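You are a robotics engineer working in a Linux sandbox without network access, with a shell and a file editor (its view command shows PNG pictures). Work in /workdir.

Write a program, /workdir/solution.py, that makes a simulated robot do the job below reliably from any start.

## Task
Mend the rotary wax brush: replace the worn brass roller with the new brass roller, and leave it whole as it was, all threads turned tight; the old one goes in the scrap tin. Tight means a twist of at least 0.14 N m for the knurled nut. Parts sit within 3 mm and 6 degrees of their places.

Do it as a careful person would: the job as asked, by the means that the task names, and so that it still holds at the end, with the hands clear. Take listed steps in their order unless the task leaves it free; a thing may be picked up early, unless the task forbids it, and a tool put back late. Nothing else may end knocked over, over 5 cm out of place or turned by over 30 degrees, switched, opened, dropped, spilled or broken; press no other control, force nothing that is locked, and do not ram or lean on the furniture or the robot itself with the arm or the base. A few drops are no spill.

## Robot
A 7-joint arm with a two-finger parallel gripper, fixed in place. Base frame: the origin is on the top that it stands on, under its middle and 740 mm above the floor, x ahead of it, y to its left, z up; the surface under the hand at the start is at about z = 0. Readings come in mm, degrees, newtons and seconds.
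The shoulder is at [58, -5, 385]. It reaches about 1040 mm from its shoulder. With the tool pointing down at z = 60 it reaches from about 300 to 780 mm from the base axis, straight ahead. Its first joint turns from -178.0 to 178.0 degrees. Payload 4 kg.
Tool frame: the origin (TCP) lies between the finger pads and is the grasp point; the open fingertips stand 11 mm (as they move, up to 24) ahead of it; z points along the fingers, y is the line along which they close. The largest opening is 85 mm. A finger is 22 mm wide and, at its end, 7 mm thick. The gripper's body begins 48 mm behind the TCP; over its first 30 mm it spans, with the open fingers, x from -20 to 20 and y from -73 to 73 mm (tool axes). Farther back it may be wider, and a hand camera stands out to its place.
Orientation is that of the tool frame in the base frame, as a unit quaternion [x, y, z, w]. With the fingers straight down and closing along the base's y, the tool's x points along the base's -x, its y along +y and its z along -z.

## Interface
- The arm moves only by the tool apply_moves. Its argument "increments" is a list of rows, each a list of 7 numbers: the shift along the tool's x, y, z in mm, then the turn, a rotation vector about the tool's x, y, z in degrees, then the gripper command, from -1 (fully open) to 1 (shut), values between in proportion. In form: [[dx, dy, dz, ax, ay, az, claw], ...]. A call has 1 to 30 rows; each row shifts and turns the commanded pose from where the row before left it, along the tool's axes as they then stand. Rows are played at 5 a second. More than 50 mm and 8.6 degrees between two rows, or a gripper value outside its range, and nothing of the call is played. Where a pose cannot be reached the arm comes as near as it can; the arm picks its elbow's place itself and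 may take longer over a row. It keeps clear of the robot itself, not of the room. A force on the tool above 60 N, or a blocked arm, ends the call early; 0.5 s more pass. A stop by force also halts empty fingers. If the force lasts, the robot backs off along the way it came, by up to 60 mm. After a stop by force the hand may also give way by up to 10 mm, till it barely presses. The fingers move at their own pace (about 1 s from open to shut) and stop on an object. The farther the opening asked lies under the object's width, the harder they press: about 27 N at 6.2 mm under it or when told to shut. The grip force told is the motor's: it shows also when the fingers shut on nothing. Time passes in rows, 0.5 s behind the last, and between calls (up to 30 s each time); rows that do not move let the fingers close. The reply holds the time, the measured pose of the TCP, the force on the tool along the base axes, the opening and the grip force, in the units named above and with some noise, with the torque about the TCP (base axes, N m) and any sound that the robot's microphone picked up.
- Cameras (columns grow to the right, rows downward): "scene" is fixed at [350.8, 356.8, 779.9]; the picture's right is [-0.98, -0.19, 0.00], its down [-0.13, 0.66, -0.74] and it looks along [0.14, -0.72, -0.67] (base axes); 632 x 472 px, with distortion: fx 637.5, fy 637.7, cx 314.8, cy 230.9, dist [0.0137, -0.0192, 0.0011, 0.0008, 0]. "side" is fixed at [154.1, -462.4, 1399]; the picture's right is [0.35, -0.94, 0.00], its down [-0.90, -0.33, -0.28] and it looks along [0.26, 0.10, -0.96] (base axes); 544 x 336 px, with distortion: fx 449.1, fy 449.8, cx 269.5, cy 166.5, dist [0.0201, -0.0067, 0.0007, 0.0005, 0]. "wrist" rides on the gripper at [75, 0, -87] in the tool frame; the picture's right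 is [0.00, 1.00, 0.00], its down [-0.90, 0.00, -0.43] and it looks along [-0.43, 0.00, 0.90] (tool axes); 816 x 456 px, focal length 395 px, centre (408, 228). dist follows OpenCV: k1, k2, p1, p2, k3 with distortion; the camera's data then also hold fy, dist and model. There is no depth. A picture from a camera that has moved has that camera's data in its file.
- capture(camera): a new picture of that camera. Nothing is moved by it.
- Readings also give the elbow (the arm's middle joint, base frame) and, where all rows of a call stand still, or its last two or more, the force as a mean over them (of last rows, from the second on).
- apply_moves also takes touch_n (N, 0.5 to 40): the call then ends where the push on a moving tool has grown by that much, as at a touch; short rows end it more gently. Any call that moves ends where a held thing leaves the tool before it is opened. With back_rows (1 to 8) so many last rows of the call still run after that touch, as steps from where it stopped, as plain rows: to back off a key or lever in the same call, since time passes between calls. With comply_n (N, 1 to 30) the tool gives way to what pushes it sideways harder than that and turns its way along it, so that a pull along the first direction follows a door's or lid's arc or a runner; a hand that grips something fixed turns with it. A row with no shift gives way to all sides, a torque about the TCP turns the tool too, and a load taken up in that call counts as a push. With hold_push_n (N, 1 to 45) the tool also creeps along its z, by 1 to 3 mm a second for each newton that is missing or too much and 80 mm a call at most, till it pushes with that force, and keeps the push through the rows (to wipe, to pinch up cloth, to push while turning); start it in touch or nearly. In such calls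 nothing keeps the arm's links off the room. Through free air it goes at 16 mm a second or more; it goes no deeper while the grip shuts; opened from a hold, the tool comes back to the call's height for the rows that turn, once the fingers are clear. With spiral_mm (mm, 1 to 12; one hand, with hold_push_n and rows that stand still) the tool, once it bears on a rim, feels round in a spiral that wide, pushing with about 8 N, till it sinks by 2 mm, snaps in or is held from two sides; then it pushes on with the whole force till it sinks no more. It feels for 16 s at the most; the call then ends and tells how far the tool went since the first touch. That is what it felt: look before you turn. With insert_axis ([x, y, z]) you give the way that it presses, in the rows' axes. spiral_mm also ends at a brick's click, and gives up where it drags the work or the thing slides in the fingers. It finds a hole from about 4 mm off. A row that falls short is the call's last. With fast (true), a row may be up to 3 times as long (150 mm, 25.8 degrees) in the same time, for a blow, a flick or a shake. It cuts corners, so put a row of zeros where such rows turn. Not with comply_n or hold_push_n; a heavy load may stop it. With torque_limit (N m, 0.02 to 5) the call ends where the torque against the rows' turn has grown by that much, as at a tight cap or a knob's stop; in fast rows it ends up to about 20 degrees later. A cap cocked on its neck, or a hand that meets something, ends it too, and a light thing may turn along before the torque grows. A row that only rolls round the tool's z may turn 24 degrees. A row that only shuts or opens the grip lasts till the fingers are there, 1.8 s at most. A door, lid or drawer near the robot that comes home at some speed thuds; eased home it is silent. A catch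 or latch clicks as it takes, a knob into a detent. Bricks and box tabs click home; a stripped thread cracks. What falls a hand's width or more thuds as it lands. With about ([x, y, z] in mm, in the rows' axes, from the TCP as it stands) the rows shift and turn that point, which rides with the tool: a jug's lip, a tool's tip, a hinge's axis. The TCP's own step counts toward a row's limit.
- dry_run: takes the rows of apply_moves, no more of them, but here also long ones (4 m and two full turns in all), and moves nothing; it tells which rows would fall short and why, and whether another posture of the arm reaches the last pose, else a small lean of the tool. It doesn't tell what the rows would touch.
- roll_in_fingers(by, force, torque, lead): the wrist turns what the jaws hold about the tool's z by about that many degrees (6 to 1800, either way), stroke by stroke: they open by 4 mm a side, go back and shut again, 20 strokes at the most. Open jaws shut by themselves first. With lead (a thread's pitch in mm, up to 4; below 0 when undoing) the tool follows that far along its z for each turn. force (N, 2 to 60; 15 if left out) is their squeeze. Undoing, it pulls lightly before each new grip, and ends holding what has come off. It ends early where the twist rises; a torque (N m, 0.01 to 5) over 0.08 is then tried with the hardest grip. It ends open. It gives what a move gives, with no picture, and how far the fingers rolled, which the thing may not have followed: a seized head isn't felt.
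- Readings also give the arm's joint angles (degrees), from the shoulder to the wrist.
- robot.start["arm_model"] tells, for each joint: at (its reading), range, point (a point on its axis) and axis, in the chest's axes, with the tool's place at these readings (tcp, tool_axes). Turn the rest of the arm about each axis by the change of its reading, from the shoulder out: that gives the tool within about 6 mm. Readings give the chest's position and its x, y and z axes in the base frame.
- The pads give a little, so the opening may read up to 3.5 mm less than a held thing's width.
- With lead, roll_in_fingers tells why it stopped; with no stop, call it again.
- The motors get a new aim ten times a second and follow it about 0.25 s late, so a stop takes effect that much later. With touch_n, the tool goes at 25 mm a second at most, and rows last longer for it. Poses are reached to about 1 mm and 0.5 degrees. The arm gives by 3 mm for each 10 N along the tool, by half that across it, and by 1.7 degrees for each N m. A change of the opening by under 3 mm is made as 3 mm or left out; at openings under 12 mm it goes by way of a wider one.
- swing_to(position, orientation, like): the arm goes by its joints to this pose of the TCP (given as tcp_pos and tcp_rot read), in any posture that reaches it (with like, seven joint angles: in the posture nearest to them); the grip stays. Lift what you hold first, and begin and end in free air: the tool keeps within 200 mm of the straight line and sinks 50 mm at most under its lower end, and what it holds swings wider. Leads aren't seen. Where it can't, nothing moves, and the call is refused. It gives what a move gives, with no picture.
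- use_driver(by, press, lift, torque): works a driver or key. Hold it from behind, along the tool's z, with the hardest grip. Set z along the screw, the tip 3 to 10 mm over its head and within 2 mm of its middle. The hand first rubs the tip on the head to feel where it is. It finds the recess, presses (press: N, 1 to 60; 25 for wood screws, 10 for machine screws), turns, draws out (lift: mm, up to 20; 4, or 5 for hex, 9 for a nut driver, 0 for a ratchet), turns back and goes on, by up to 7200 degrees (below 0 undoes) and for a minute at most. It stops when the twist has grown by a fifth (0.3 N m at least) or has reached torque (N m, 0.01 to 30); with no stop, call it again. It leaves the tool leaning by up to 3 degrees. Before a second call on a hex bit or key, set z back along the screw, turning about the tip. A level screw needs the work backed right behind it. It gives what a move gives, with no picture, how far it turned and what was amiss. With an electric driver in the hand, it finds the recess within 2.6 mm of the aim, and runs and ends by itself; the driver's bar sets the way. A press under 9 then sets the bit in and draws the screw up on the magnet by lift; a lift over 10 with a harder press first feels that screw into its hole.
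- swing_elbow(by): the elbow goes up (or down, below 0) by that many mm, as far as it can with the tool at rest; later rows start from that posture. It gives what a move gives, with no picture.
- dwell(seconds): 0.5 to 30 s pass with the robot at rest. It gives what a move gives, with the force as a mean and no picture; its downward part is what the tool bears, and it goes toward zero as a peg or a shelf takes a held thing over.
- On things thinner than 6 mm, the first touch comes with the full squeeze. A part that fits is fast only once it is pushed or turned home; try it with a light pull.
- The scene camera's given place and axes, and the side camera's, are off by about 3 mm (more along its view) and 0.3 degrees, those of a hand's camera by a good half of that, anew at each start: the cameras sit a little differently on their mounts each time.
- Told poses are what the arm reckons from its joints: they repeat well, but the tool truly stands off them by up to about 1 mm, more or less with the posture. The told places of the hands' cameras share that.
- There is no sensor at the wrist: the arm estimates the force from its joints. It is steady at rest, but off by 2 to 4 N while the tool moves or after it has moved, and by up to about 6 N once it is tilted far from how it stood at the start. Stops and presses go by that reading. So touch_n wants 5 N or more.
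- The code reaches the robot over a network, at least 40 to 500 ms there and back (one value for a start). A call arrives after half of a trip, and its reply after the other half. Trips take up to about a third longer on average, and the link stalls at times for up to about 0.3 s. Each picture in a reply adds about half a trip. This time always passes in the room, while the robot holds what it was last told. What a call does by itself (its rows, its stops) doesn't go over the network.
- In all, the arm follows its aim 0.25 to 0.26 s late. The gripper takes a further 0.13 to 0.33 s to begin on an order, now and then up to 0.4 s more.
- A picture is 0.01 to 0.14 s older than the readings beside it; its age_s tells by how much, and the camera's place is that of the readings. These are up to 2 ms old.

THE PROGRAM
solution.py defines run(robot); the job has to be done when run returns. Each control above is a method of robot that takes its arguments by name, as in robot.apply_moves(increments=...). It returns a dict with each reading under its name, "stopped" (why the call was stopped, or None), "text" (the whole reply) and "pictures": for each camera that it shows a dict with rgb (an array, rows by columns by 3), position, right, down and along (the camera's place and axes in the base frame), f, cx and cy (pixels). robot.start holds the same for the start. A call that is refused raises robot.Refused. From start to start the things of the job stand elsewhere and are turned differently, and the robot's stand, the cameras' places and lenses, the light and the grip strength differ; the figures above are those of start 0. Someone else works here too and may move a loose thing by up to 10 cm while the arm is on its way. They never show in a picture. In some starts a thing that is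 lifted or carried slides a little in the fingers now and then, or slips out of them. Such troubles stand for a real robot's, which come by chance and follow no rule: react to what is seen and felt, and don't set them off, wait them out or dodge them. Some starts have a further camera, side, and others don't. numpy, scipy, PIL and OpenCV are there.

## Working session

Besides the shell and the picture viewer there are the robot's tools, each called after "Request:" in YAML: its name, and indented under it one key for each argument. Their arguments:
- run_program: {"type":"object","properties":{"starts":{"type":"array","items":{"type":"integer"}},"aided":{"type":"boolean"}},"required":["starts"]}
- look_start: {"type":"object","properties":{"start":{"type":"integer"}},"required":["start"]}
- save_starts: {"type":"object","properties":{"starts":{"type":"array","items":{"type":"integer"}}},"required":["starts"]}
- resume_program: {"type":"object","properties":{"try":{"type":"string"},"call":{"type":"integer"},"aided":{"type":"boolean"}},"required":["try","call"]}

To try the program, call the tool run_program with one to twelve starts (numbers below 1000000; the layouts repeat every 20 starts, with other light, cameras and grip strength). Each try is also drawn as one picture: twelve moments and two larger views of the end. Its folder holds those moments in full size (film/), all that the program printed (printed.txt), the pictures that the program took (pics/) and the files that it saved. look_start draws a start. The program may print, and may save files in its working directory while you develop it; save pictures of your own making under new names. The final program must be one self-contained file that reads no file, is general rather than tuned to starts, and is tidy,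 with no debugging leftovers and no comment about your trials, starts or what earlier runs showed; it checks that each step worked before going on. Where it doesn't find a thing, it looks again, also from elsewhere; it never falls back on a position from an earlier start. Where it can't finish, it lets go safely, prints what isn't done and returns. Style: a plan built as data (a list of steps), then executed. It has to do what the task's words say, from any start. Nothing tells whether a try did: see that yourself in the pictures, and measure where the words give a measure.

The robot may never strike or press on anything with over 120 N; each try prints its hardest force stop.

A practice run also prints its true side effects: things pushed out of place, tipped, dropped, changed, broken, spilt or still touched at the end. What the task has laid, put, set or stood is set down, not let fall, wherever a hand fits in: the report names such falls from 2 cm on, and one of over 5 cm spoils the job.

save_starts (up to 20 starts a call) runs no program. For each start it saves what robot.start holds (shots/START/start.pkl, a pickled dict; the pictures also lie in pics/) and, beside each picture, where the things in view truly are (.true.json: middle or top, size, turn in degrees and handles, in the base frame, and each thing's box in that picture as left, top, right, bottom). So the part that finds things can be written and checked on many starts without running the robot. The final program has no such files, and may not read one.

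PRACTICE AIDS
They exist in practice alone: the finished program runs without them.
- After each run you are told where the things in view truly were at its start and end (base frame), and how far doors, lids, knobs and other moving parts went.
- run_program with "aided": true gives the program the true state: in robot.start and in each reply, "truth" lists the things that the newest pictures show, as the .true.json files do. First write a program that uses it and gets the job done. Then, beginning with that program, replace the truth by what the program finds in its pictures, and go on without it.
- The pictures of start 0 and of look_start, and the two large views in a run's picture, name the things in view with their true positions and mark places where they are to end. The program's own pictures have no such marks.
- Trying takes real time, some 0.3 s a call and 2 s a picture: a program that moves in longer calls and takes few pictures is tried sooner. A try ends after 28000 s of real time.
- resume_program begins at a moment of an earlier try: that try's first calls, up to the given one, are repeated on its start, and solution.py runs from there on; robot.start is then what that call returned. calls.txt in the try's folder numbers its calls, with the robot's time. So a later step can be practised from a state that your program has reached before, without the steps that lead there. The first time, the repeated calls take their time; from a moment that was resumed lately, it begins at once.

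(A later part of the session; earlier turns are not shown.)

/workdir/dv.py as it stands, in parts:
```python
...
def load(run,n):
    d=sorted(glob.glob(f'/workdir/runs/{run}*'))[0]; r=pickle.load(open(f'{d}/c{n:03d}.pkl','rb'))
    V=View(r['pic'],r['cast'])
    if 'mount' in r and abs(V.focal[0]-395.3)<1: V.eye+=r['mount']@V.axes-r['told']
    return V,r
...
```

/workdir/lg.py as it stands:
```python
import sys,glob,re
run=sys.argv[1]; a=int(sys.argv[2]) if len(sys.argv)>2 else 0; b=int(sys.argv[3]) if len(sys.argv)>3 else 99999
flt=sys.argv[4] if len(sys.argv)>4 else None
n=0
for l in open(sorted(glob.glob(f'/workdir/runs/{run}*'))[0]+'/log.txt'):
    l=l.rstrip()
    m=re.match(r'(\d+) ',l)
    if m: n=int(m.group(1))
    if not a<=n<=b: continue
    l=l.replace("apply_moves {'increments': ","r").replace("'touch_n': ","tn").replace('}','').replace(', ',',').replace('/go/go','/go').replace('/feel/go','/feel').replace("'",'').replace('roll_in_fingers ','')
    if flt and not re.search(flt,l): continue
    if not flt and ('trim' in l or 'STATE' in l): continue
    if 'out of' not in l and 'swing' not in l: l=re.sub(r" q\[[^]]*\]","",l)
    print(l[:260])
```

View /workdir/runs/018_start71/film.png

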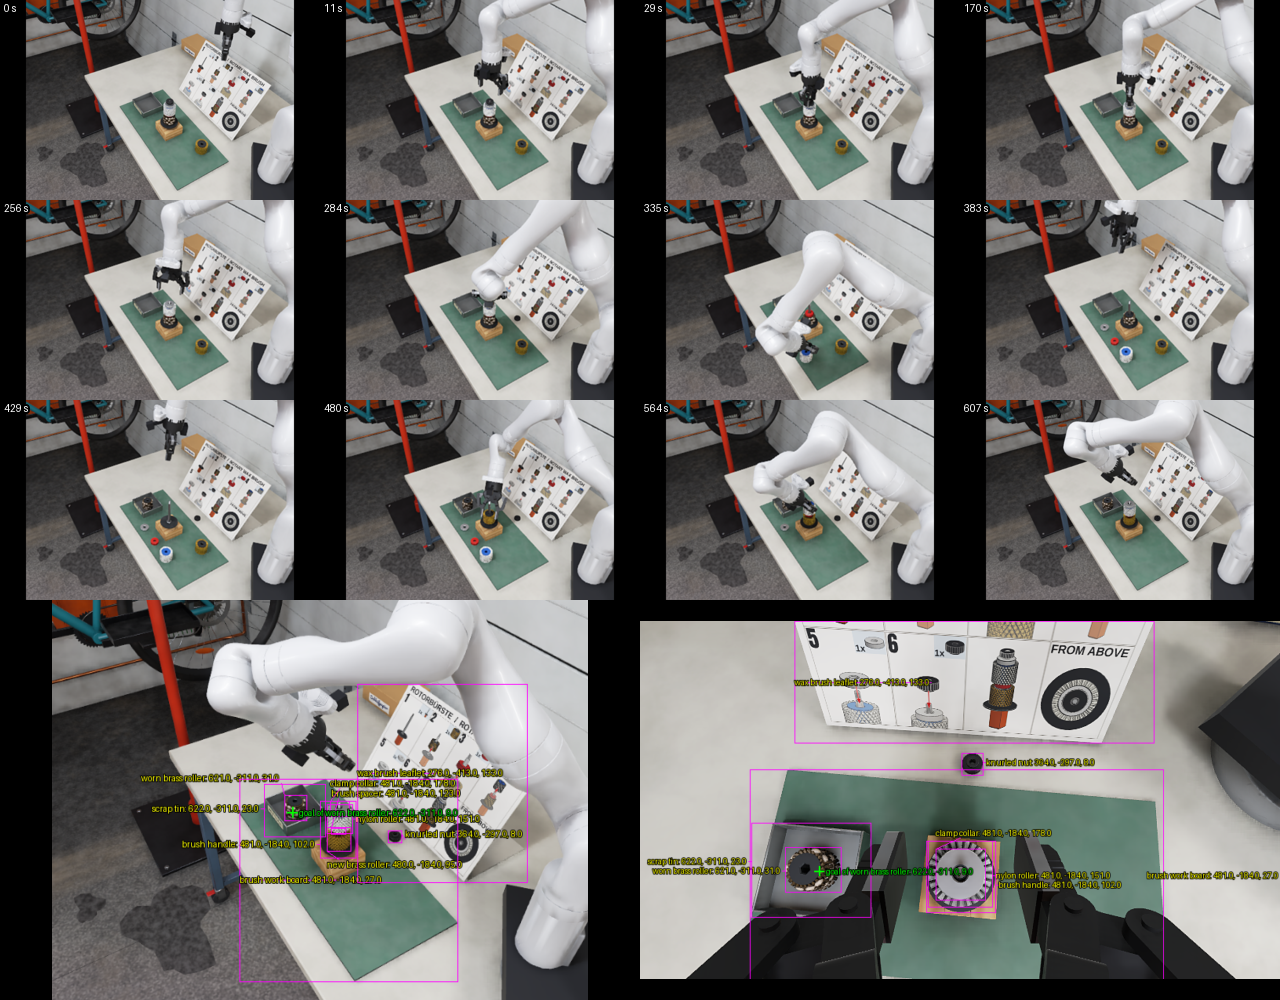

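```bash
cd /workdir && grep -n "tin(" runs/018_start67/log.txt | cut -c1-200; python3 lg.py 018_start67 100 135
```

```text
6:4 survey/overviews CAP new(325,694,27,41,0) spacer(310,430,123,90,0) nylon(310,430,151,90,0) collar(310,430,178,90,0) nut(310,430,191,90,0) worn(310,430,95,90,0) handle(310,430,102,90,0) tin(320,240
304:207 fit CAP spacer(310,430,123,110,0) nylon(310,430,151,89,0) worn(322,238,31,61,0) tin(316,240,23,90,0)
100 t347.5 lift_off/pull_off/feel r20,tn25.0 p[312.0,424.5,243.1] F[-1.2,2.0,-3.0] o36.0/30.0 e734 a0.1
101 t348.3 park/go r1 p[312.1,424.3,243.1] F[-1.0,1.9,-3.2] o36.0/29.8 e734 a0.1
102 park/see_held CAP spacer(310,431,223,91,0)
   # find_face spacer near [309.6,430.8,228.7] -> [-0.07,0.26,-1.62]
   # see_held True [402.15,311.87] [2.57,-6.74,26.4]
   # free_spot [220.08,622.22,5.0] 150.0
103 t350.8 park/travel/go r6 p[227.2,619.5,242.3] F[-0.8,2.1,-1.1] o36.0/29.5 e620 a0.3
104 t352.6 park/travel/go r5 p[226.0,619.2,80.4] F[-2.3,1.8,-1.1] o36.0/29.5 e526 a0.2
105 t355.0 park/set_down/feel r9,tn7.0 p[226.0,619.2,37.6] F[-2.6,2.7,-0.1] o36.0/29.6 e493 a0.2
106 t357.3 park/set_down/feel r9,tn6.0 p[226.2,619.6,31.8] F[-2.2,2.7,0.0] o36.0/29.6 e488 a0.1 [stopped in row 9: TOUCH]
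107 t358.7 park/set_down/let_go/fingers r1 p[226.1,619.6,31.8] F[-2.2,2.7,-0.2] o51.9/0.0 e488 a0.0
108 t360.1 park/set_down/go r4 p[226.7,619.1,99.7] F[-1.1,1.7,-0.3] o51.9/0.0 e539 a0.2
109 park/set_down CAP spacer(220,623,11,131,0)
== put the worn roller in the tin (call 109)
110 t362.1 scrap/review/overviews/go r6 p[226.4,618.6,322.3] F[-1.6,1.8,0.0] o51.9/0.1 e651 a0.3
111 t365.2 scrap/review/overviews/swing swing_to {position: [359.19,271.08,400.0] p[359.6,270.6,400.9] F[-0.6,2.5,0.2] o51.9/0.0 q[35,22,0,81,-9,89,146] e774 a38.9
112 t366.0 scrap/review/overviews/swing/go r1 p[358.5,271.8,399.3] F[-0.7,1.6,0.3] o51.9/0.1 q[35,23,0,81,-9,89,146] e773 a0.1
113 scrap/review/overviews CAP
   # find_tin [318.5,237.5,40.0] 90.0
   # best_heading -180.0 43.91
114 t368.7 scrap/lift_off/fingers r1 p[358.6,271.7,399.4] F[-0.7,1.6,0.3] o69.9/0.0 e773 a0.1
115 t370.3 scrap/lift_off/travel/go r5 p[309.5,430.5,398.6] F[-1.3,0.9,0.3] o69.9/0.1 e667 a0.6
116 t371.6 scrap/lift_off/travel/go r4 p[310.1,431.2,260.8] F[-2.0,2.6,-1.3] o69.9/0.1 e632 a0.4
117 t372.6 scrap/lift_off/go r2 p[309.9,430.6,188.6] F[-1.6,2.1,0.1] o69.9/0.0 e598 a0.3
118 scrap/lift_off CAP
   # seen_on_shaft worn brass roller [0.37,-0.15,117.0]
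119 t373.6 scrap/lift_off/reach_round/go r1 p[309.8,430.7,188.8] F[-2.2,2.2,0.1] o69.9/0.0 e599 a0.3
120 t377.3 scrap/lift_off/reach_round/feel r16,tn7.0 p[310.2,430.2,111.3] F[-2.5,2.7,1.2] o69.9/0.0 e553 a0.4
122 t380.0 scrap/lift_off/shut_on/fingers r1 p[310.3,430.1,112.4] F[-2.2,2.2,1.0] o53.6/35.4 e554 a0.4
123 t386.4 scrap/lift_off/pull_off/feel r29,tn25.0 p[309.8,430.7,256.4] F[-2.8,2.0,-0.7] o53.6/35.4 e631 a0.4
124 scrap/see_held CAP worn(310,430,239,91,0)
   # find_face worn near [310.0,430.7,261.0] -> None
   # see_held False None [-0.16,0.03,39.4]
   # best_heading 150.0 19.96
125 t388.1 scrap/travel/go r5 p[317.6,237.6,257.6] F[-2.6,2.8,-0.6] o53.6/35.5 e729 a0.3
126 t389.5 scrap/travel/go r4 p[318.3,238.1,98.6] F[-0.9,2.4,-1.4] o53.6/34.7 e630 a0.2
127 t391.9 scrap/set_down/feel r9,tn7.0 p[318.3,238.2,56.0] F[-1.2,2.4,0.5] o53.6/34.9 e593 a0.2
128 t394.1 scrap/set_down/feel r9,tn6.0 p[318.4,237.6,48.5] F[-1.7,1.3,1.0] o53.6/35.7 e586 a0.2 [stopped in row 8: TOUCH]
129 t395.5 scrap/set_down/let_go/fingers r1 p[318.4,237.6,48.4] F[-1.6,1.5,0.4] o70.5/0.0 e586 a0.0
130 t396.8 scrap/set_down/go r3 p[317.2,237.7,100.4] F[-1.3,3.4,0.1] o70.5/0.1 e630 a0.1
131 scrap/set_down CAP worn(318,237,31,61,0)
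132 t399.0 scrap/review/overviews/go r6 p[318.1,237.2,322.2] F[-0.4,1.0,-0.8] o70.5/0.1 e752 a0.2
133 t400.9 scrap/review/overviews/swing swing_to {position: [360.75,269.0,400.0] p[360.6,269.5,400.3] F[-2.0,1.2,-0.1] o70.5/0.1 q[35,22,0,81,-9,89,146] e774 a38.6
134 t401.7 scrap/review/overviews/swing/go r1 p[360.5,269.4,399.9] F[-1.9,1.2,-0.1] o70.5/0.1 q[35,22,0,81,-9,89,146] e774 a0.2
135 scrap/review/overviews CAP
   # find_tin [317.5,239.5,40.0] 90.0
== fit the new roller (call 135)
```

```bash
cd /workdir && python3 lg.py 018_start73 100 118; echo ....; python3 lg.py 018_start73 165 250
```

```text
100 t350.7 lift_off/pull_off/feel r20,tn25.0 p[487.4,-251.3,244.3] F[-0.4,0.1,-1.0] o36.0/27.1 e624 a0.3
101 t351.6 park/go r1 p[487.4,-251.3,243.9] F[-0.3,0.1,-1.1] o36.0/26.7 e624 a0.3
102 park/see_held CAP spacer(481,-255,222,136,0)
   # find_face spacer near [481.6,-254.7,228.2] -> [-0.42,0.03,-3.04]
   # see_held True [413.57,311.25] [6.05,3.38,27.7]
   # free_spot [375.21,-20.92,5.0] -70.0
103 t354.7 park/travel/go r6 p[425.3,-121.6,244.4] F[-0.3,0.5,-1.6] o36.0/27.3 e730 a0.4
104 t356.7 park/travel/go r5 p[372.8,-14.1,245.5] F[0.0,1.1,-1.2] o25.1/0.0 e770 a0.3 [heard: thud,stopped in row 5: the held thing left the tool]
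   # RAISED Trouble the spacer is not in the fingers
105 t358.0 recover/note_loss/let_go/fingers r1 p[372.8,-14.2,245.4] F[0.1,1.1,-1.2] o52.4/0.0 e770 a0.1
106 t359.5 recover/go r4,tn25.0 p[372.2,-14.1,261.9] F[-0.7,1.4,-0.6] o52.4/0.1 e778 a0.2
== take the spacer off (call 106)
107 t361.0 locate/fingers r1 p[372.3,-14.1,261.9] F[-0.7,1.4,-0.6] o85.2/0.1 e777 a0.2
108 t362.0 locate/overviews/go r2 p[372.3,-13.9,322.0] F[-1.2,0.9,-1.1] o85.2/0.1 e796 a0.4
109 t364.7 locate/overviews/swing swing_to {position: [449.33,-24.59,400.0] p[449.1,-25.0,399.8] F[-0.1,-0.5,-1.9] o85.2/0.1 q[5,20,2,85,9,86,-140] e781 a69.2
110 t365.6 locate/overviews/swing/go r1 p[449.2,-24.8,400.0] F[-0.1,-0.5,-1.9] o85.2/0.0 q[5,20,2,85,9,86,-140] e781 a0.3
111 locate/overviews CAP spacer(378,-18,11,-129,0)
== put the worn roller in the tin (call 111)
112 t378.7 scrap/review/overviews/swing swing_to {position: [529.03,-323.3,400.0] p[529.2,-323.2,400.0] F[0.1,-1.5,1.3] o85.2/0.0 q[-44,36,-2,58,-14,85,88] e724 a179.9
113 t379.6 scrap/review/overviews/swing/go r1 p[529.3,-323.1,400.1] F[0.0,-1.6,1.2] o85.2/0.1 q[-44,36,-2,58,-14,85,88] e725 a0.2
114 scrap/review/overviews CAP
   # find_tin [620.0,-382.0,40.0] 135.0
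   # best_heading 30.0 43.29
115 t382.5 scrap/lift_off/fingers r1 p[528.5,-323.4,400.0] F[0.6,-0.4,-0.3] o70.4/0.1 e726 a0.3
116 t384.5 scrap/lift_off/travel/go r6 p[480.9,-254.9,399.9] F[0.4,0.6,1.6] o70.4/0.1 e777 a0.6
117 t386.0 scrap/lift_off/travel/go r4 p[480.6,-254.6,261.7] F[-0.6,1.2,-0.1] o70.4/0.0 e736 a0.4
118 t387.1 scrap/lift_off/go r2 p[480.5,-255.1,189.7] F[1.2,0.9,0.0] o70.4/0.2 e696 a0.4
....
165 t459.6 fit/pick_up/travel/go r9 p[348.5,-218.3,262.5] F[0.1,-1.1,0.7] o70.7/0.0 e785 a0.5
166 t462.1 fit/pick_up/travel/go r9 p[348.3,-218.2,262.0] F[-1.3,-1.4,-0.2] o70.7/0.1 e785 a0.3
167 t464.6 fit/pick_up/travel/go r8 p[347.8,-217.8,262.2] F[-1.7,1.8,0.5] o70.7/0.0 e790 a0.4
168 t466.9 fit/pick_up/travel/go r8 p[348.7,-218.0,262.8] F[-1.2,0.1,-0.7] o70.7/0.1 e799 a0.6
169 t469.1 fit/pick_up/travel/go r8 p[347.9,-217.3,262.6] F[-0.6,1.1,-1.2] o70.7/0.0 e724 a0.5
170 t472.0 fit/pick_up/travel/go/raise_elbow swing_elbow {by: 75.44 p[347.7,-218.3,262.3] F[-0.6,0.0,-2.2] o70.7/0.1 q[20,22,30,134,58,35,-132] e775 a0.5 [out of reach,approached as far as the arm can: row 1]
171 t474.1 fit/pick_up/travel/go r5 p[348.7,-218.0,100.1] F[-2.4,-0.4,-2.0] o70.7/0.1 e514 a0.3
172 fit/pick_up CAP
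173 t475.3 fit/pick_up/reach_round/go r1 p[348.1,-217.2,100.3] F[-2.3,-0.7,-1.0] o70.7/0.1 e520 a0.2
174 t478.2 fit/pick_up/reach_round/feel r11,tn7.0 p[348.1,-217.3,44.9] F[-0.6,-0.6,-1.4] o70.7/0.0 e456 a0.2
175 fit/pick_up CAP
176 t480.1 fit/pick_up/shut_on/fingers r1 p[348.0,-217.2,45.2] F[-0.6,-0.3,-1.0] o53.6/22.3 e456 a0.2
177 fit/pick_up/see_held CAP
   # find_face new near [348.1,-216.8,49.0] -> [0.01,0.0,-1.04]
   # see_held True [414.95,337.13] [-0.09,-0.42,40.2]
178 t481.4 fit/pick_up/go r2 p[348.1,-216.8,60.6] F[0.1,0.6,-1.9] o53.6/27.2 e479 a0.2
179 fit/see_held CAP new(348,-217,42,20,0)
   # find_face new near [348.2,-216.4,64.4] -> [0.03,-0.08,-1.27]
   # see_held True [414.79,337.08] [-0.14,-0.32,40.2]
   # hexagon_turn 20.26 0.52
   # best_heading 87.74 42.84
180 t483.7 fit/travel/go r5 p[347.1,-216.5,257.4] F[-1.8,0.1,-1.3] o53.6/27.3 e764 a0.1
181 t486.2 fit/travel/go r9 p[377.2,-225.1,257.4] F[-1.2,-1.0,-2.2] o53.6/27.2 e791 a0.2
182 t488.6 fit/travel/go r8 p[403.0,-232.3,256.8] F[-1.1,-2.3,-1.3] o53.6/27.5 e764 a0.3
183 t490.8 fit/travel/go r8 p[429.8,-240.2,257.4] F[-2.3,0.1,-0.7] o53.6/27.1 e747 a0.4
184 t492.5 fit/travel/go/raise_elbow swing_elbow {by: 35.1 p[429.6,-239.9,257.4] F[-0.7,-2.0,-0.5] o53.6/27.7 q[-48,28,-19,102,9,51,44] e758 a0.3 [out of reach,approached as far as the arm can: row 1]
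185 t494.8 fit/travel/go r8 p[455.4,-246.8,257.1] F[0.2,-2.1,-0.5] o53.6/27.4 e725 a0.4
186 t496.5 fit/travel/go/raise_elbow swing_elbow {by: 39.81 p[455.3,-246.8,257.1] F[1.2,-1.4,0.7] o53.6/27.8 q[-51,32,-12,96,-14,54,102] e743 a0.2 [out of reach,approached as far as the arm can: row 1]
187 t498.8 fit/travel/go r8 p[480.7,-253.6,257.4] F[0.8,-0.2,-0.1] o53.6/27.0 e629 a0.2
188 fit/see_held CAP new(481,-255,235,-162,2)
   # find_face new near [480.6,-253.9,261.2] -> [0.26,-1.0,-4.32]
   # see_held True [414.74,337.38] [-0.02,1.24,40.2]
   # hexagon_turn 18.01 0.67
189 t499.9 fit/go r1 p[481.6,-254.0,256.8] F[1.1,-1.2,0.1] o53.6/26.7 e628 a0.1
190 t500.8 fit/slide_down/go r1 p[480.6,-253.5,243.4] F[1.6,0.6,1.2] o53.6/27.1 e623 a0.2
193 t507.4 fit/slide_down/feel r21,tn9.0 p[480.5,-252.2,178.6] F[1.4,-2.4,-1.0] o53.6/27.6 e590 a0.2
194 t512.1 fit/slide_down/feel r20,tn9.0 p[481.1,-252.4,119.8] F[-0.3,-1.5,0.9] o53.6/26.8 e554 a0.1
195 t513.9 fit/slide_down/feel r8,tn7.0 p[481.1,-252.1,117.5] F[-0.2,-2.4,1.9] o53.6/27.2 e553 a0.1 [stopped in row 6: TOUCH]
196 t514.9 fit/slide_down/feel r2,tn15.0 p[480.9,-252.6,119.7] F[-1.0,-1.7,0.3] o53.6/26.7 e546 a0.3
197 t516.6 fit/slide_down/feel r8,tn7.0 p[480.7,-252.9,117.4] F[0.1,-0.2,1.8] o53.6/27.6 e545 a0.3 [stopped in row 5: TOUCH]
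198 t517.8 fit/slide_down/feel r2,tn15.0 p[481.7,-252.9,119.9] F[-0.5,-1.6,-1.7] o53.6/27.5 e560 a0.4
199 t519.6 fit/slide_down/feel r8,tn7.0 p[481.7,-253.2,117.4] F[1.1,-1.9,0.8] o53.6/27.0 e557 a0.5 [stopped in row 6: TOUCH]
200 t520.7 fit/slide_down/feel r2,tn15.0 p[481.3,-252.4,120.0] F[0.2,-2.9,0.3] o53.6/27.6 e555 a0.4
201 t522.5 fit/slide_down/feel r8,tn7.0 p[481.1,-252.4,117.4] F[1.5,-3.2,1.6] o53.6/27.9 e553 a0.6 [stopped in row 6: TOUCH]
202 t523.8 fit/slide_down/feel r3,tn15.0 p[481.8,-253.0,119.4] F[-0.4,-0.6,1.0] o53.6/26.9 e552 a0.1
203 t525.6 fit/slide_down/feel r8,tn7.0 p[481.8,-253.2,117.4] F[0.8,-1.4,1.2] o53.6/27.3 e551 a0.2 [stopped in row 6: TOUCH]
204 t526.9 fit/slide_down/feel r3,tn15.0 p[480.1,-253.3,119.9] F[1.8,-0.1,-1.3] o53.6/27.9 e554 a0.2
205 t528.7 fit/slide_down/feel r8,tn7.0 p[480.7,-253.1,117.2] F[-0.2,0.1,1.4] o53.6/27.5 e552 a0.1 [stopped in row 6: TOUCH]
206 t530.0 fit/slide_down/feel r3,tn15.0 p[481.7,-253.0,120.0] F[-0.3,-0.7,-0.6] o53.6/27.2 e553 a0.2
207 t531.9 fit/slide_down/feel r8,tn7.0 p[481.6,-253.2,117.3] F[-0.1,-0.3,1.6] o53.6/27.2 e551 a0.1 [stopped in row 6: TOUCH]
   # RAISED Trouble the new brass roller does not go down the shaft
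208 t538.5 recover/go r29,tn25.0 p[482.2,-253.1,261.9] F[0.7,-0.4,0.0] o53.6/27.2 e629 a0.1
== fit the new roller (call 208)
209 fit/see_held CAP new(482,-253,240,-162,1) handle(481,-255,102,136,0)
   # find_face new near [482.2,-254.2,265.7] -> [-0.04,0.29,-4.45]
   # see_held False [414.8,337.88] [0.1,0.77,40.2]
210 t539.7 fit/park/go r1 p[482.1,-253.1,261.5] F[0.7,-0.3,0.2] o53.6/27.4 e628 a0.1
211 fit/park/see_held CAP new(482,-253,239,-162,1)
   # find_face new near [482.0,-253.9,265.3] -> [0.16,-0.08,-4.32]
   # see_held False [414.77,337.9] [0.03,0.77,40.2]
   # free_spot [331.72,-200.17,5.0] 100.0
212 t543.1 fit/park/travel/go r4 p[332.4,-199.3,261.3] F[1.1,-0.3,1.6] o53.6/27.8 e694 a0.3
213 t544.5 fit/park/travel/go/raise_elbow swing_elbow {by: 35.83 p[332.6,-199.3,261.4] F[0.2,-1.6,1.2] o53.6/27.2 q[-60,40,-12,92,-12,83,154] e706 a0.3 [out of reach,approached as far as the arm can: row 1]
214 t546.9 fit/park/travel/go r5 p[331.6,-200.0,95.1] F[-0.4,-1.3,1.1] o53.6/27.6 e606 a0.3
215 t549.4 fit/park/set_down/feel r9,tn7.0 p[331.9,-199.2,51.6] F[1.4,-0.4,3.2] o53.6/27.9 e572 a0.3
216 t551.1 fit/park/set_down/feel r9,tn6.0 p[331.9,-199.5,49.2] F[1.1,-1.0,2.8] o53.6/27.2 e569 a0.3 [stopped in row 5: TOUCH]
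217 t552.6 fit/park/set_down/let_go/fingers r1 p[331.8,-199.4,49.2] F[1.2,-1.0,2.0] o70.4/0.0 e571 a0.4
218 t553.9 fit/park/set_down/go r3 p[331.2,-198.4,100.5] F[0.8,-0.5,1.2] o70.4/0.1 e612 a0.5
219 fit/park/set_down CAP new(332,-200,27,-150,0)
220 t555.1 fit/pick_up/fingers r1 p[331.5,-198.7,100.2] F[1.2,-0.3,1.0] o70.4/0.1 e611 a0.4
   # best_heading 110.0 -9.31
   # best_heading -70.0 40.22
   # best_heading 80.0 35.39
   # best_heading -140.0 22.63
221 t557.6 fit/pick_up/travel/go r5 p[331.9,-198.7,261.4] F[0.8,-0.4,1.6] o70.4/0.1 e706 a0.3
222 t560.0 fit/pick_up/travel/go r9 p[331.6,-198.4,261.0] F[-0.1,-0.8,0.1] o70.4/0.1 e783 a0.4
223 t562.5 fit/pick_up/travel/go r8 p[331.3,-197.8,261.3] F[0.7,0.0,1.5] o70.4/0.1 e794 a0.4
224 t564.8 fit/pick_up/travel/go r8 p[331.5,-197.7,261.1] F[-0.9,-1.2,-0.4] o70.4/0.0 e791 a0.3
225 t567.2 fit/pick_up/travel/go r8 p[331.2,-197.8,261.8] F[-0.9,-0.9,-0.7] o70.4/0.1 e795 a0.2
226 t569.5 fit/pick_up/travel/go r8 p[331.6,-198.0,261.7] F[0.2,-0.6,-1.4] o70.4/0.0 e787 a0.4
227 t571.8 fit/pick_up/travel/go r8 p[331.3,-198.3,261.3] F[0.0,-0.4,-0.1] o70.4/0.1 e699 a0.5
228 t573.8 fit/pick_up/travel/go/raise_elbow swing_elbow {by: 60.02 p[331.4,-198.3,261.5] F[-1.4,-1.8,-1.0] o70.4/0.0 q[3,33,17,108,24,67,-141] e736 a0.5 [out of reach,approached as far as the arm can: row 1]
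230 t577.2 fit/pick_up/travel/go r5 p[332.7,-201.1,100.8] F[0.1,-0.7,0.1] o70.4/0.1 e632 a0.5
231 fit/pick_up CAP
232 t578.5 fit/pick_up/reach_round/go r1 p[332.5,-199.8,100.7] F[0.1,-1.4,-0.1] o70.4/0.1 e632 a0.5
233 t581.3 fit/pick_up/reach_round/feel r11,tn7.0 p[333.1,-200.3,46.1] F[-0.1,0.1,-0.3] o70.4/0.0 e583 a0.5
234 fit/pick_up CAP
235 t584.1 fit/pick_up/shut_on/fingers r1 p[332.8,-200.3,46.3] F[-0.1,0.4,0.3] o53.6/27.6 e583 a0.4
236 fit/pick_up/see_held CAP new(333,-201,27,-149,0)
   # find_face new near [332.3,-199.6,49.0] -> [0.55,-0.92,-1.08]
   # see_held True [414.36,334.94] [-0.06,0.25,41.3]
237 t585.5 fit/pick_up/go r2 p[332.5,-200.0,61.5] F[-0.9,-1.4,0.0] o53.6/27.3 e597 a0.4
238 fit/see_held CAP new(332,-201,42,-149,0)
   # find_face new near [332.6,-200.2,64.2] -> [0.2,-0.1,-1.15]
   # see_held True [414.38,334.95] [-0.25,0.36,41.3]
   # hexagon_turn 32.61 0.16
   # best_heading -94.62 41.48
239 t588.3 fit/travel/go r5 p[332.2,-199.5,257.6] F[-1.0,-0.3,-1.6] o53.6/27.5 e734 a0.5
240 t591.1 fit/travel/go r7 p[480.2,-253.7,258.3] F[-1.2,-1.2,-2.3] o53.6/27.2 e732 a0.3
241 fit/see_held CAP new(480,-254,239,-104,1)
   # find_face new near [480.6,-253.8,261.0] -> [-0.03,-0.28,-1.02]
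   # see_held True [414.41,334.84] [-0.42,0.36,41.3]
   # hexagon_turn 14.78 0.43
242 t592.3 fit/go r1 p[480.2,-253.8,258.7] F[-0.3,0.3,-2.5] o53.6/27.9 e737 a0.2
243 t593.1 fit/slide_down/go r1 p[480.4,-253.9,244.1] F[-2.7,-0.7,-2.2] o53.6/27.4 e730 a0.2
246 t599.7 fit/slide_down/feel r21,tn9.0 p[480.9,-254.6,180.7] F[-1.3,1.4,-0.5] o53.6/27.1 e692 a0.2
247 t604.4 fit/slide_down/feel r20,tn9.0 p[481.3,-254.6,121.4] F[-2.1,0.9,-1.0] o53.6/27.9 e646 a0.1
248 t606.7 fit/slide_down/feel r8,tn7.0 p[481.2,-254.6,114.3] F[-2.3,1.7,-0.1] o53.6/27.4 e640 a0.1 [stopped in row 8: TOUCH]
249 t608.0 fit/let_go/fingers r1 p[481.2,-255.8,114.3] F[-1.4,0.6,-0.5] o70.7/0.0 e640 a0.0
250 t610.3 fit/go r8 p[480.9,-254.7,225.0] F[-0.6,-1.3,-0.5] o70.7/0.1 e720 a0.2
```

```bash
cd /workdir && python3 lg.py 018_start67 136 208 | cut -c1-170
```

```text
136 t404.0 fit/pick_up/fingers r1 p[360.5,269.4,399.9] F[-2.0,1.2,-0.1] o70.5/0.1 e774 a0.2
   # best_heading -140.0 -92.1
   # best_heading -70.0 31.78
   # best_heading 120.0 38.21
   # best_heading 130.0 42.9
137 t406.5 fit/pick_up/travel/go r6 p[341.5,498.7,399.9] F[-1.2,2.6,-1.4] o70.5/0.0 e694 a0.5
138 t408.2 fit/pick_up/travel/go r5 p[323.4,691.0,399.9] F[-1.1,2.3,-0.6] o70.5/0.1 e611 a0.5
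140 t412.1 fit/pick_up/travel/go r8 p[325.6,692.0,100.8] F[-2.1,1.6,0.9] o70.5/0.0 e505 a0.3
141 fit/pick_up CAP
142 t413.1 fit/pick_up/reach_round/go r1 p[325.6,694.1,100.4] F[-1.5,2.4,0.7] o70.5/0.0 e503 a0.3
143 t415.9 fit/pick_up/reach_round/feel r11,tn7.0 p[325.9,694.5,45.7] F[-1.3,1.8,-0.8] o70.5/0.0 e462 a0.3
144 fit/pick_up CAP
145 t418.3 fit/pick_up/shut_on/fingers r1 p[325.8,694.4,46.0] F[-1.4,1.9,-0.7] o53.6/35.3 e462 a0.3
146 fit/pick_up/see_held CAP new(326,694,27,41,0)
   # find_face new near [325.3,694.2,49.0] -> [0.42,0.56,-0.19]
   # see_held True [402.05,335.31] [0.09,-0.42,41.0]
147 t419.5 fit/pick_up/go r2 p[325.3,694.4,60.3] F[-1.4,1.2,-1.2] o53.6/35.0 e474 a0.3
148 fit/see_held CAP new(325,694,42,41,0)
   # find_face new near [325.2,694.8,63.3] -> [0.2,-0.09,0.04]
   # see_held True [402.08,335.26] [-0.1,-0.33,41.0]
   # hexagon_turn 40.93 0.67
   # best_heading 118.99 42.89
149 t421.2 fit/travel/go r5 p[325.6,694.0,257.6] F[-2.5,2.6,-2.4] o53.6/35.0 e585 a0.3
150 t423.4 fit/travel/go r7 p[311.4,430.1,257.9] F[-0.7,3.7,-1.2] o53.6/34.9 e735 a0.3
151 fit/see_held CAP new(311,430,239,30,0)
   # find_face new near [311.6,430.4,260.9] -> [-0.05,0.08,0.2]
   # see_held True [402.53,335.39] [-0.11,-0.38,41.0]
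   # hexagon_turn 31.01 0.59
152 t424.3 fit/go r1 p[311.0,430.3,257.7] F[-0.7,3.0,-0.5] o53.6/35.2 e737 a0.1
153 t425.1 fit/slide_down/go r1 p[311.4,430.3,244.0] F[-1.2,2.2,-1.2] o53.6/35.7 e730 a0.1
155 t430.7 fit/slide_down/feel r21,tn9.0 p[309.7,430.3,180.2] F[-0.5,1.5,-0.7] o53.6/34.4 e693 a0.1
156 t435.4 fit/slide_down/feel r20,tn9.0 p[309.7,430.6,120.9] F[0.0,2.6,-1.2] o53.6/35.1 e648 a0.1
157 t437.7 fit/slide_down/feel r8,tn7.0 p[310.0,430.5,114.0] F[-0.3,2.3,0.0] o53.6/35.7 e642 a0.1 [stopped in row 8: TOUCH]
158 t438.9 fit/let_go/fingers r1 p[310.0,430.5,114.0] F[-0.5,2.7,-0.2] o70.5/0.0 e642 a0.0
159 t441.2 fit/go r8 p[309.7,430.7,224.7] F[-1.2,2.4,-0.7] o70.5/0.0 e721 a0.0
160 fit CAP new(310,430,95,29,0) handle(310,430,102,90,0)
   # seen_on_shaft new brass roller [-0.48,0.08,117.0]
== fit the spacer (call 160)
161 t442.5 fit/pick_up/fingers r1 p[309.9,430.7,224.5] F[-1.2,2.4,-0.7] o52.5/0.0 e720 a0.0
   # best_heading -20.0 18.6
   # best_heading -10.0 28.95
   # best_heading 160.0 35.08
   # best_heading 150.0 43.59
162 t443.3 fit/pick_up/travel/go r1 p[309.9,429.8,261.6] F[-1.3,1.8,-1.1] o52.5/0.1 e739 a0.1
163 t445.1 fit/pick_up/travel/go r6 p[223.9,617.8,260.5] F[-1.4,1.4,-1.4] o52.5/0.0 e634 a0.4
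165 t447.4 fit/pick_up/travel/go r5 p[227.0,618.9,101.1] F[-0.8,3.3,0.2] o52.5/0.0 e545 a0.2
166 fit/pick_up CAP
167 t448.6 fit/pick_up/reach_round/go r1 p[226.8,619.8,101.3] F[-0.7,1.7,0.9] o52.5/0.2 e545 a0.1
168 t451.9 fit/pick_up/reach_round/feel r14,tn7.0 p[226.5,620.0,33.1] F[-1.8,2.8,0.6] o52.5/0.1 e494 a0.1
169 fit/pick_up CAP
170 t454.3 fit/pick_up/shut_on/fingers r1 p[226.5,619.9,33.4] F[-1.4,2.9,1.0] o36.0/35.0 e494 a0.1
171 fit/pick_up/see_held CAP spacer(221,623,11,131,0)
   # find_face spacer near [219.6,623.0,17.0] -> [0.02,0.93,-3.46]
   # see_held True [402.9,310.41] [6.72,-4.02,28.4]
172 t455.5 fit/pick_up/go r2 p[227.0,619.9,49.1] F[-1.4,1.3,-0.7] o36.0/34.8 e507 a0.1
173 fit/see_held CAP spacer(221,623,27,131,0)
   # find_face spacer near [220.3,623.9,32.7] -> [-0.01,-0.25,-0.96]
   # see_held True [402.97,311.33] [6.69,-3.76,28.4]
   # best_heading 130.0 43.97
174 t457.4 fit/travel/go r5 p[226.2,619.9,246.3] F[-1.0,2.6,-0.4] o36.0/35.1 e627 a0.1
175 t459.2 fit/travel/go r6 p[315.1,424.7,245.8] F[-1.4,1.9,0.4] o36.0/35.6 e714 a0.3
176 fit/see_held CAP spacer(311,430,223,111,0)
   # find_face spacer near [310.1,430.5,229.4] -> [0.72,0.19,-1.63]
   # see_held True [403.33,311.24] [4.21,-5.97,28.4]
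177 t460.1 fit/slide_down/go r1 p[315.0,425.1,231.8] F[-0.8,2.7,0.0] o36.0/34.8 e708 a0.2
179 t466.9 fit/slide_down/feel r27,tn9.0 p[315.2,423.6,152.0] F[-0.8,1.7,-1.2] o36.0/35.2 e660 a0.2
180 t469.1 fit/slide_down/feel r8,tn7.0 p[314.9,424.0,145.3] F[0.1,2.4,1.4] o36.0/34.7 e655 a0.2 [stopped in row 8: TOUCH]
181 t470.5 fit/let_go/fingers r1 p[314.9,423.9,145.3] F[0.3,2.2,0.5] o51.6/0.0 e655 a0.2
182 t472.3 fit/go r6 p[315.9,423.6,225.3] F[-0.8,2.5,-0.3] o51.9/0.1 e705 a0.2
183 fit CAP spacer(310,429,123,110,0)
   # seen_on_shaft spacer [0.07,-0.56,129.0]
== fit the nylon roller (call 183)
184 t474.3 fit/pick_up/fingers r1 p[315.9,423.7,225.0] F[-0.9,2.6,-0.1] o69.6/0.1 e704 a0.3
   # best_heading -170.0 38.1
   # best_heading -20.0 39.87
   # best_heading 150.0 43.36
   # best_heading 150.0 43.56
185 t475.2 fit/pick_up/travel/go r1 p[315.3,423.0,262.1] F[-1.5,3.4,-0.5] o69.6/0.0 e722 a0.3
186 t477.7 fit/pick_up/travel/go r5 p[353.2,596.1,262.0] F[-1.4,0.9,0.3] o69.9/0.0 e573 a0.1
187 t479.4 fit/pick_up/travel/go r5 p[353.5,595.6,100.3] F[-2.0,2.2,-0.3] o69.6/0.0 e489 a0.2
188 fit/pick_up CAP
189 t480.5 fit/pick_up/reach_round/go r1 p[354.6,597.6,99.9] F[-1.6,1.6,-0.7] o69.6/0.1 e486 a0.2
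190 t483.3 fit/pick_up/reach_round/feel r11,tn7.0 p[354.5,598.1,45.9] F[-3.0,3.2,0.4] o69.6/0.0 e445 a0.3
191 fit/pick_up CAP
192 t486.4 fit/pick_up/shut_on/fingers r1 p[354.5,598.5,46.2] F[-1.1,1.3,2.4] o53.9/35.1 e445 a0.2
193 fit/pick_up/see_held CAP nylon(354,599,27,91,0)
   # find_face nylon near [354.5,598.5,49.0] -> [-0.36,0.5,0.26]
   # see_held True [401.86,333.12] [0.37,-0.46,41.2]
194 t487.7 fit/pick_up/go r2 p[354.0,597.8,60.1] F[-1.5,1.6,-0.3] o53.9/35.2 e457 a0.2
195 fit/see_held CAP nylon(353,598,41,91,0)
   # find_face nylon near [353.6,598.3,62.9] -> [-0.27,0.43,0.45]
   # see_held True [401.9,333.11] [0.65,-0.89,41.2]
   # hexagon_turn 31.07 0.69
   # best_heading 148.85 43.41
196 t489.5 fit/travel/go r5 p[353.6,598.4,257.0] F[0.0,1.8,-1.1] o53.9/35.1 e567 a0.3
197 t491.1 fit/travel/go r5 p[311.5,428.2,258.2] F[-0.6,3.3,0.3] o53.9/34.8 e689 a0.2
198 fit/see_held CAP nylon(311,428,239,90,0)
   # find_face nylon near [310.9,429.1,261.0] -> [-0.0,-0.48,-0.04]
   # see_held True [401.95,332.95] [0.63,-0.43,41.2]
   # hexagon_turn 31.22 0.66
199 t492.0 fit/go r1 p[311.8,429.1,257.5] F[-1.5,2.6,-0.7] o53.9/35.4 e690 a0.6
200 t492.8 fit/slide_down/go r1 p[311.4,430.2,243.6] F[-2.9,2.3,-1.0] o53.9/35.6 e685 a0.1
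203 t499.7 fit/slide_down/feel r23,tn9.0 p[311.2,429.4,176.3] F[-3.0,2.3,0.4] o53.9/35.2 e649 a0.1
204 t502.0 fit/slide_down/feel r8,tn7.0 p[311.3,429.4,169.9] F[-1.8,3.2,0.8] o53.9/35.7 e645 a0.1 [stopped in row 8: TOUCH]
205 t503.1 fit/let_go/fingers r1 p[311.3,429.4,169.8] F[-1.2,3.2,0.2] o70.8/0.1 e645 a0.0
206 t504.5 fit/go r4 p[311.0,429.4,225.2] F[-0.4,2.1,0.2] o70.8/0.1 e676 a0.1
207 fit CAP spacer(310,430,123,110,0) nylon(310,430,151,89,0) worn(322,238,31,61,0) tin(316,240,23,90,0)
   # seen_on_shaft nylon roller [0.15,-0.06,173.0]
== fit the collar (call 207)
208 t505.9 fit/pick_up/fingers r1 p[311.1,429.5,224.9] F[-0.4,2.0,0.1] o56.8/0.0 e676 a0.1
   # best_heading -160.0 31.56
   # best_heading -20.0 34.46
   # best_heading 160.0 40.72
   # best_heading 170.0 43.27
```

View /workdir/runs/018_start67/film.png

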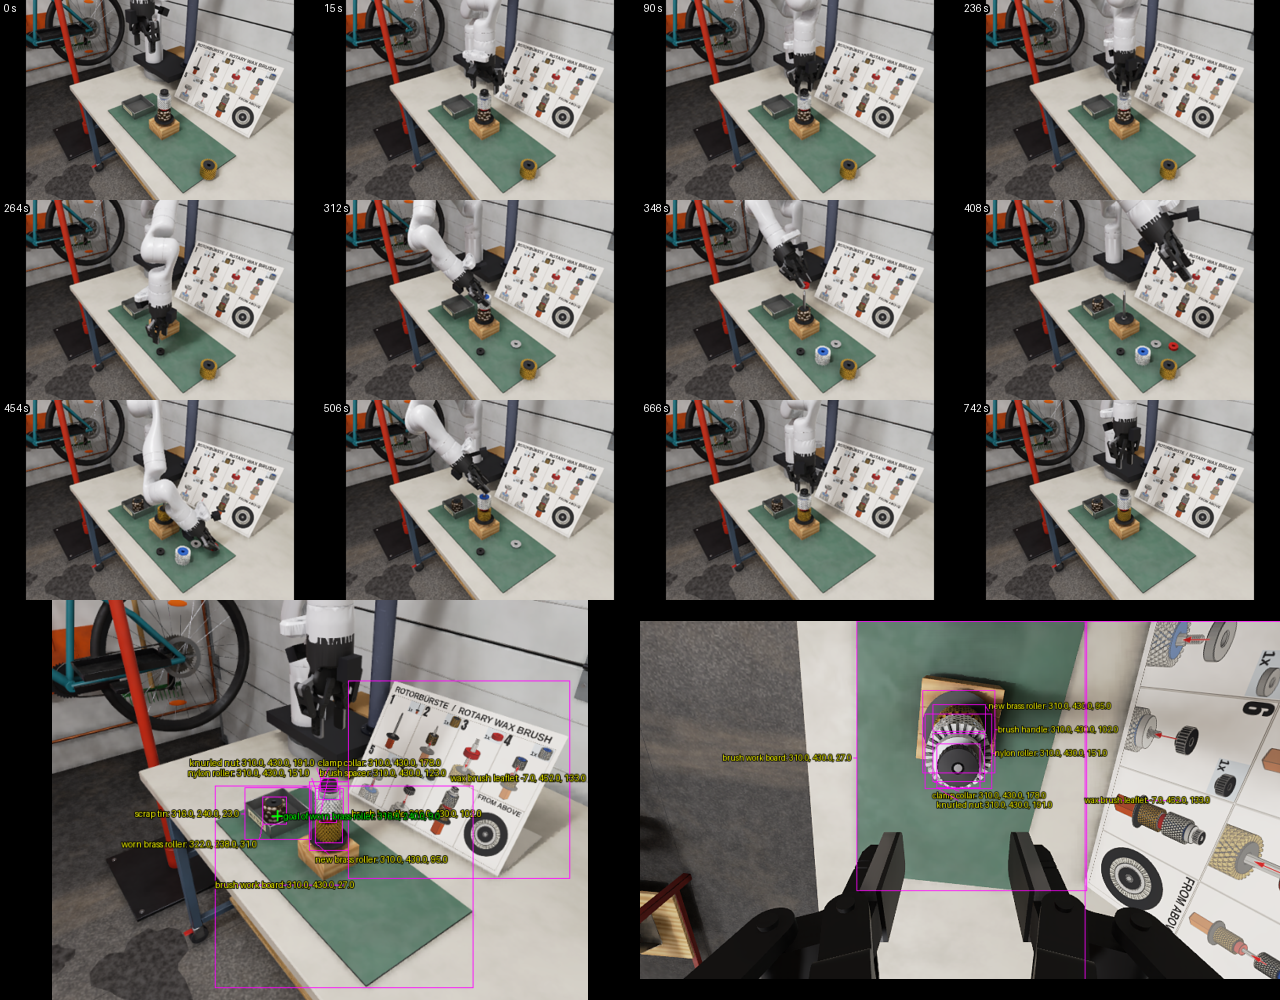

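```bash
cd /workdir && grep -h "tighten.*roll" runs/018_start6[3-8]/log.txt | cut -c1-330 | sed 's/ q\[[^]]*\]//' | tail -12; echo; grep -l -i "crack" runs/*/log.txt; grep -h "rose to" runs/01[678]*/log.txt | grep -o "'torque': [0-9.]*" | sort | uniq -c; head -5 runs/018_start63/calls.txt; ls runs/018_start63 | grep -v "pkl\|\.pk$"
```

```text
273 t675.4 tighten/start_nut/roll roll_in_fingers {'by': 720, 'force': 20, 'torque': 0.19, 'lead': 1.25} p[480.6, -254.0, 215.7] F[0.0, -0.4, 1.0] o44.7/0.1 e685 a179.9 ['fingers rolled: 720.0', 'strokes: 5']
280 t740.5 tighten/roll roll_in_fingers {'by': 1800.0, 'force': 20, 'torque': 0.3, 'lead': 1.25} p[479.7, -254.3, 213.2] F[0.5, -1.8, 1.5] o44.7/0.0 e665 a30.0 ['fingers rolled: 750.0', 'strokes: 5']
284 t811.0 tighten/roll roll_in_fingers {'by': 989.92, 'force': 20, 'torque': 0.3, 'lead': 1.25} p[480.7, -254.2, 209.5] F[-0.3, -1.0, 1.9] o44.7/0.1 e695 a67.1 ['fingers rolled: 689.0', 'strokes: 6', 'stopped: the twist at the wrist rose to the torque asked for', 'the twist at the wrist rose to 
279 t653.6 tighten/start_nut/roll roll_in_fingers {'by': 720, 'force': 20, 'torque': 0.19, 'lead': 1.25} p[375.0, -290.0, 215.8] F[0.6, 0.5, 1.1] o44.8/0.1 e710 a179.8 ['fingers rolled: 720.0', 'strokes: 5']
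283 t716.1 tighten/roll roll_in_fingers {'by': 1697.25, 'force': 20, 'torque': 0.3, 'lead': 1.25} p[375.2, -288.9, 212.9] F[0.7, -1.1, -0.5] o44.8/0.1 e677 a40.0 ['fingers rolled: 760.0', 'strokes: 5']
287 t786.1 tighten/roll roll_in_fingers {'by': 984.36, 'force': 20, 'torque': 0.3, 'lead': 1.25} p[375.4, -289.6, 210.2] F[-0.6, 0.6, -0.1] o44.8/0.2 e721 a86.0 ['fingers rolled: 682.0', 'strokes: 6', 'stopped: the twist at the wrist rose to the torque asked for', 'the twist at the wrist rose to
249 t603.7 tighten/start_nut/roll roll_in_fingers {'by': 720, 'force': 20, 'torque': 0.19, 'lead': 1.25} p[309.3, 430.2, 214.2] F[-0.3, 2.1, -0.8] o44.7/0.1 e692 a179.8 ['fingers rolled: 720.0', 'strokes: 5']
254 t666.5 tighten/roll roll_in_fingers {'by': 1800.0, 'force': 20, 'torque': 0.3, 'lead': 1.25} p[308.9, 430.2, 212.1] F[-1.0, 1.7, -0.1] o44.7/0.1 e689 a20.1 ['fingers rolled: 740.0', 'strokes: 5']
259 t737.6 tighten/roll roll_in_fingers {'by': 1081.89, 'force': 20, 'torque': 0.3, 'lead': 1.25} p[310.0, 429.8, 210.8] F[-0.9, 1.4, 0.9] o44.7/0.1 e711 a63.7 ['fingers rolled: 682.0', 'strokes: 6', 'stopped: the twist at the wrist rose to the torque asked for', 'the twist at the wrist rose to t
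244 t685.7 tighten/start_nut/roll roll_in_fingers {'by': 720, 'force': 20, 'torque': 0.19, 'lead': 1.25} p[520.3, 260.2, 216.0] F[-1.2, -0.2, -0.4] o45.0/0.1 e682 a180.0 ['fingers rolled: 720.0', 'strokes: 5']
249 t750.6 tighten/roll roll_in_fingers {'by': 1651.58, 'force': 20, 'torque': 0.3, 'lead': 1.25} p[519.2, 259.5, 212.0] F[-1.6, 0.3, -0.2] o45.0/0.0 e675 a19.7 ['fingers rolled: 740.0', 'strokes: 5']
253 t821.8 tighten/roll roll_in_fingers {'by': 1185.09, 'force': 20, 'torque': 0.3, 'lead': 1.25} p[520.0, 260.8, 212.4] F[-0.7, 1.5, -0.4] o45.0/0.0 e694 a66.4 ['fingers rolled: 682.0', 'strokes: 6', 'stopped: the twist at the wrist rose to the torque asked for', 'the twist at the wrist rose to 

     33 'torque': 0.3
1 1.3 s apply_moves
2 5.0 s swing_to
3 5.9 s apply_moves
4 6.0 s capture
5 10.8 s apply_moves
calls.txt
film
film.png
log.txt
pics
printed.txt
solution.py
```

```bash
cd /workdir && python3 - <<'E'
import json,glob,numpy as np
for s in range(20):
    T={}
    for f in glob.glob(f'shots/{s}/**/*.true.json',recursive=True):
        d=json.load(open(f))
        for x in (d if isinstance(d,list) else d.get('things',d.get('truth',[]))):
            T.setdefault(x['name'],{}).update(x)
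    if 'wax brush leaflet' not in T: print(s,'none'); continue
    L=T['wax brush leaflet']; A=np.array(T['knurled nut']['centre'][:2]); al=np.radians(T['knurled nut']['yaw'])
    tin=np.array((T['scrap tin'].get('centre') or T['scrap tin'].get('top'))[:2])
    u=np.array([np.cos(al),np.sin(al)]); u=u if (A-tin)@u>0 else -u; v=np.array([-u[1],u[0]])
    c=np.array(L['centre'][:2]); y=np.radians(L['yaw']); e1=np.array([np.cos(y),np.sin(y)]); e2=np.array([-e1[1],e1[0]])
    sz=L['size']; cs=[c+a*e1*sz[0]/2+b*e2*sz[1]/2-A for a in(-1,1) for b in(-1,1)]
    print(s,np.round(sz),sorted([(round(p@v),round(p@u)) for p in cs])[:2])
E
```

```text
0 none
1 none
2 none
3 none
4 none
5 none
6 [420. 193. 265.] [(159, -314), (225, 101)]
7 [420. 193. 265.] [(199, -177), (243, 241)]
8 [420. 193. 265.] [(161, 80), (220, -336)]
9 none
10 [420. 193. 265.] [(159, -247), (303, 148)]
11 [420. 193. 265.] [(206, -226), (213, 194)]
12 [420. 193. 265.] [(161, 284), (220, -132)]
13 [420. 193. 265.] [(161, -142), (161, 278)]
14 none
15 none
16 none
17 [420. 193. 265.] [(149, 241), (243, -168)]
18 none
19 [420. 193. 265.] [(190, -242), (263, 172)]
```

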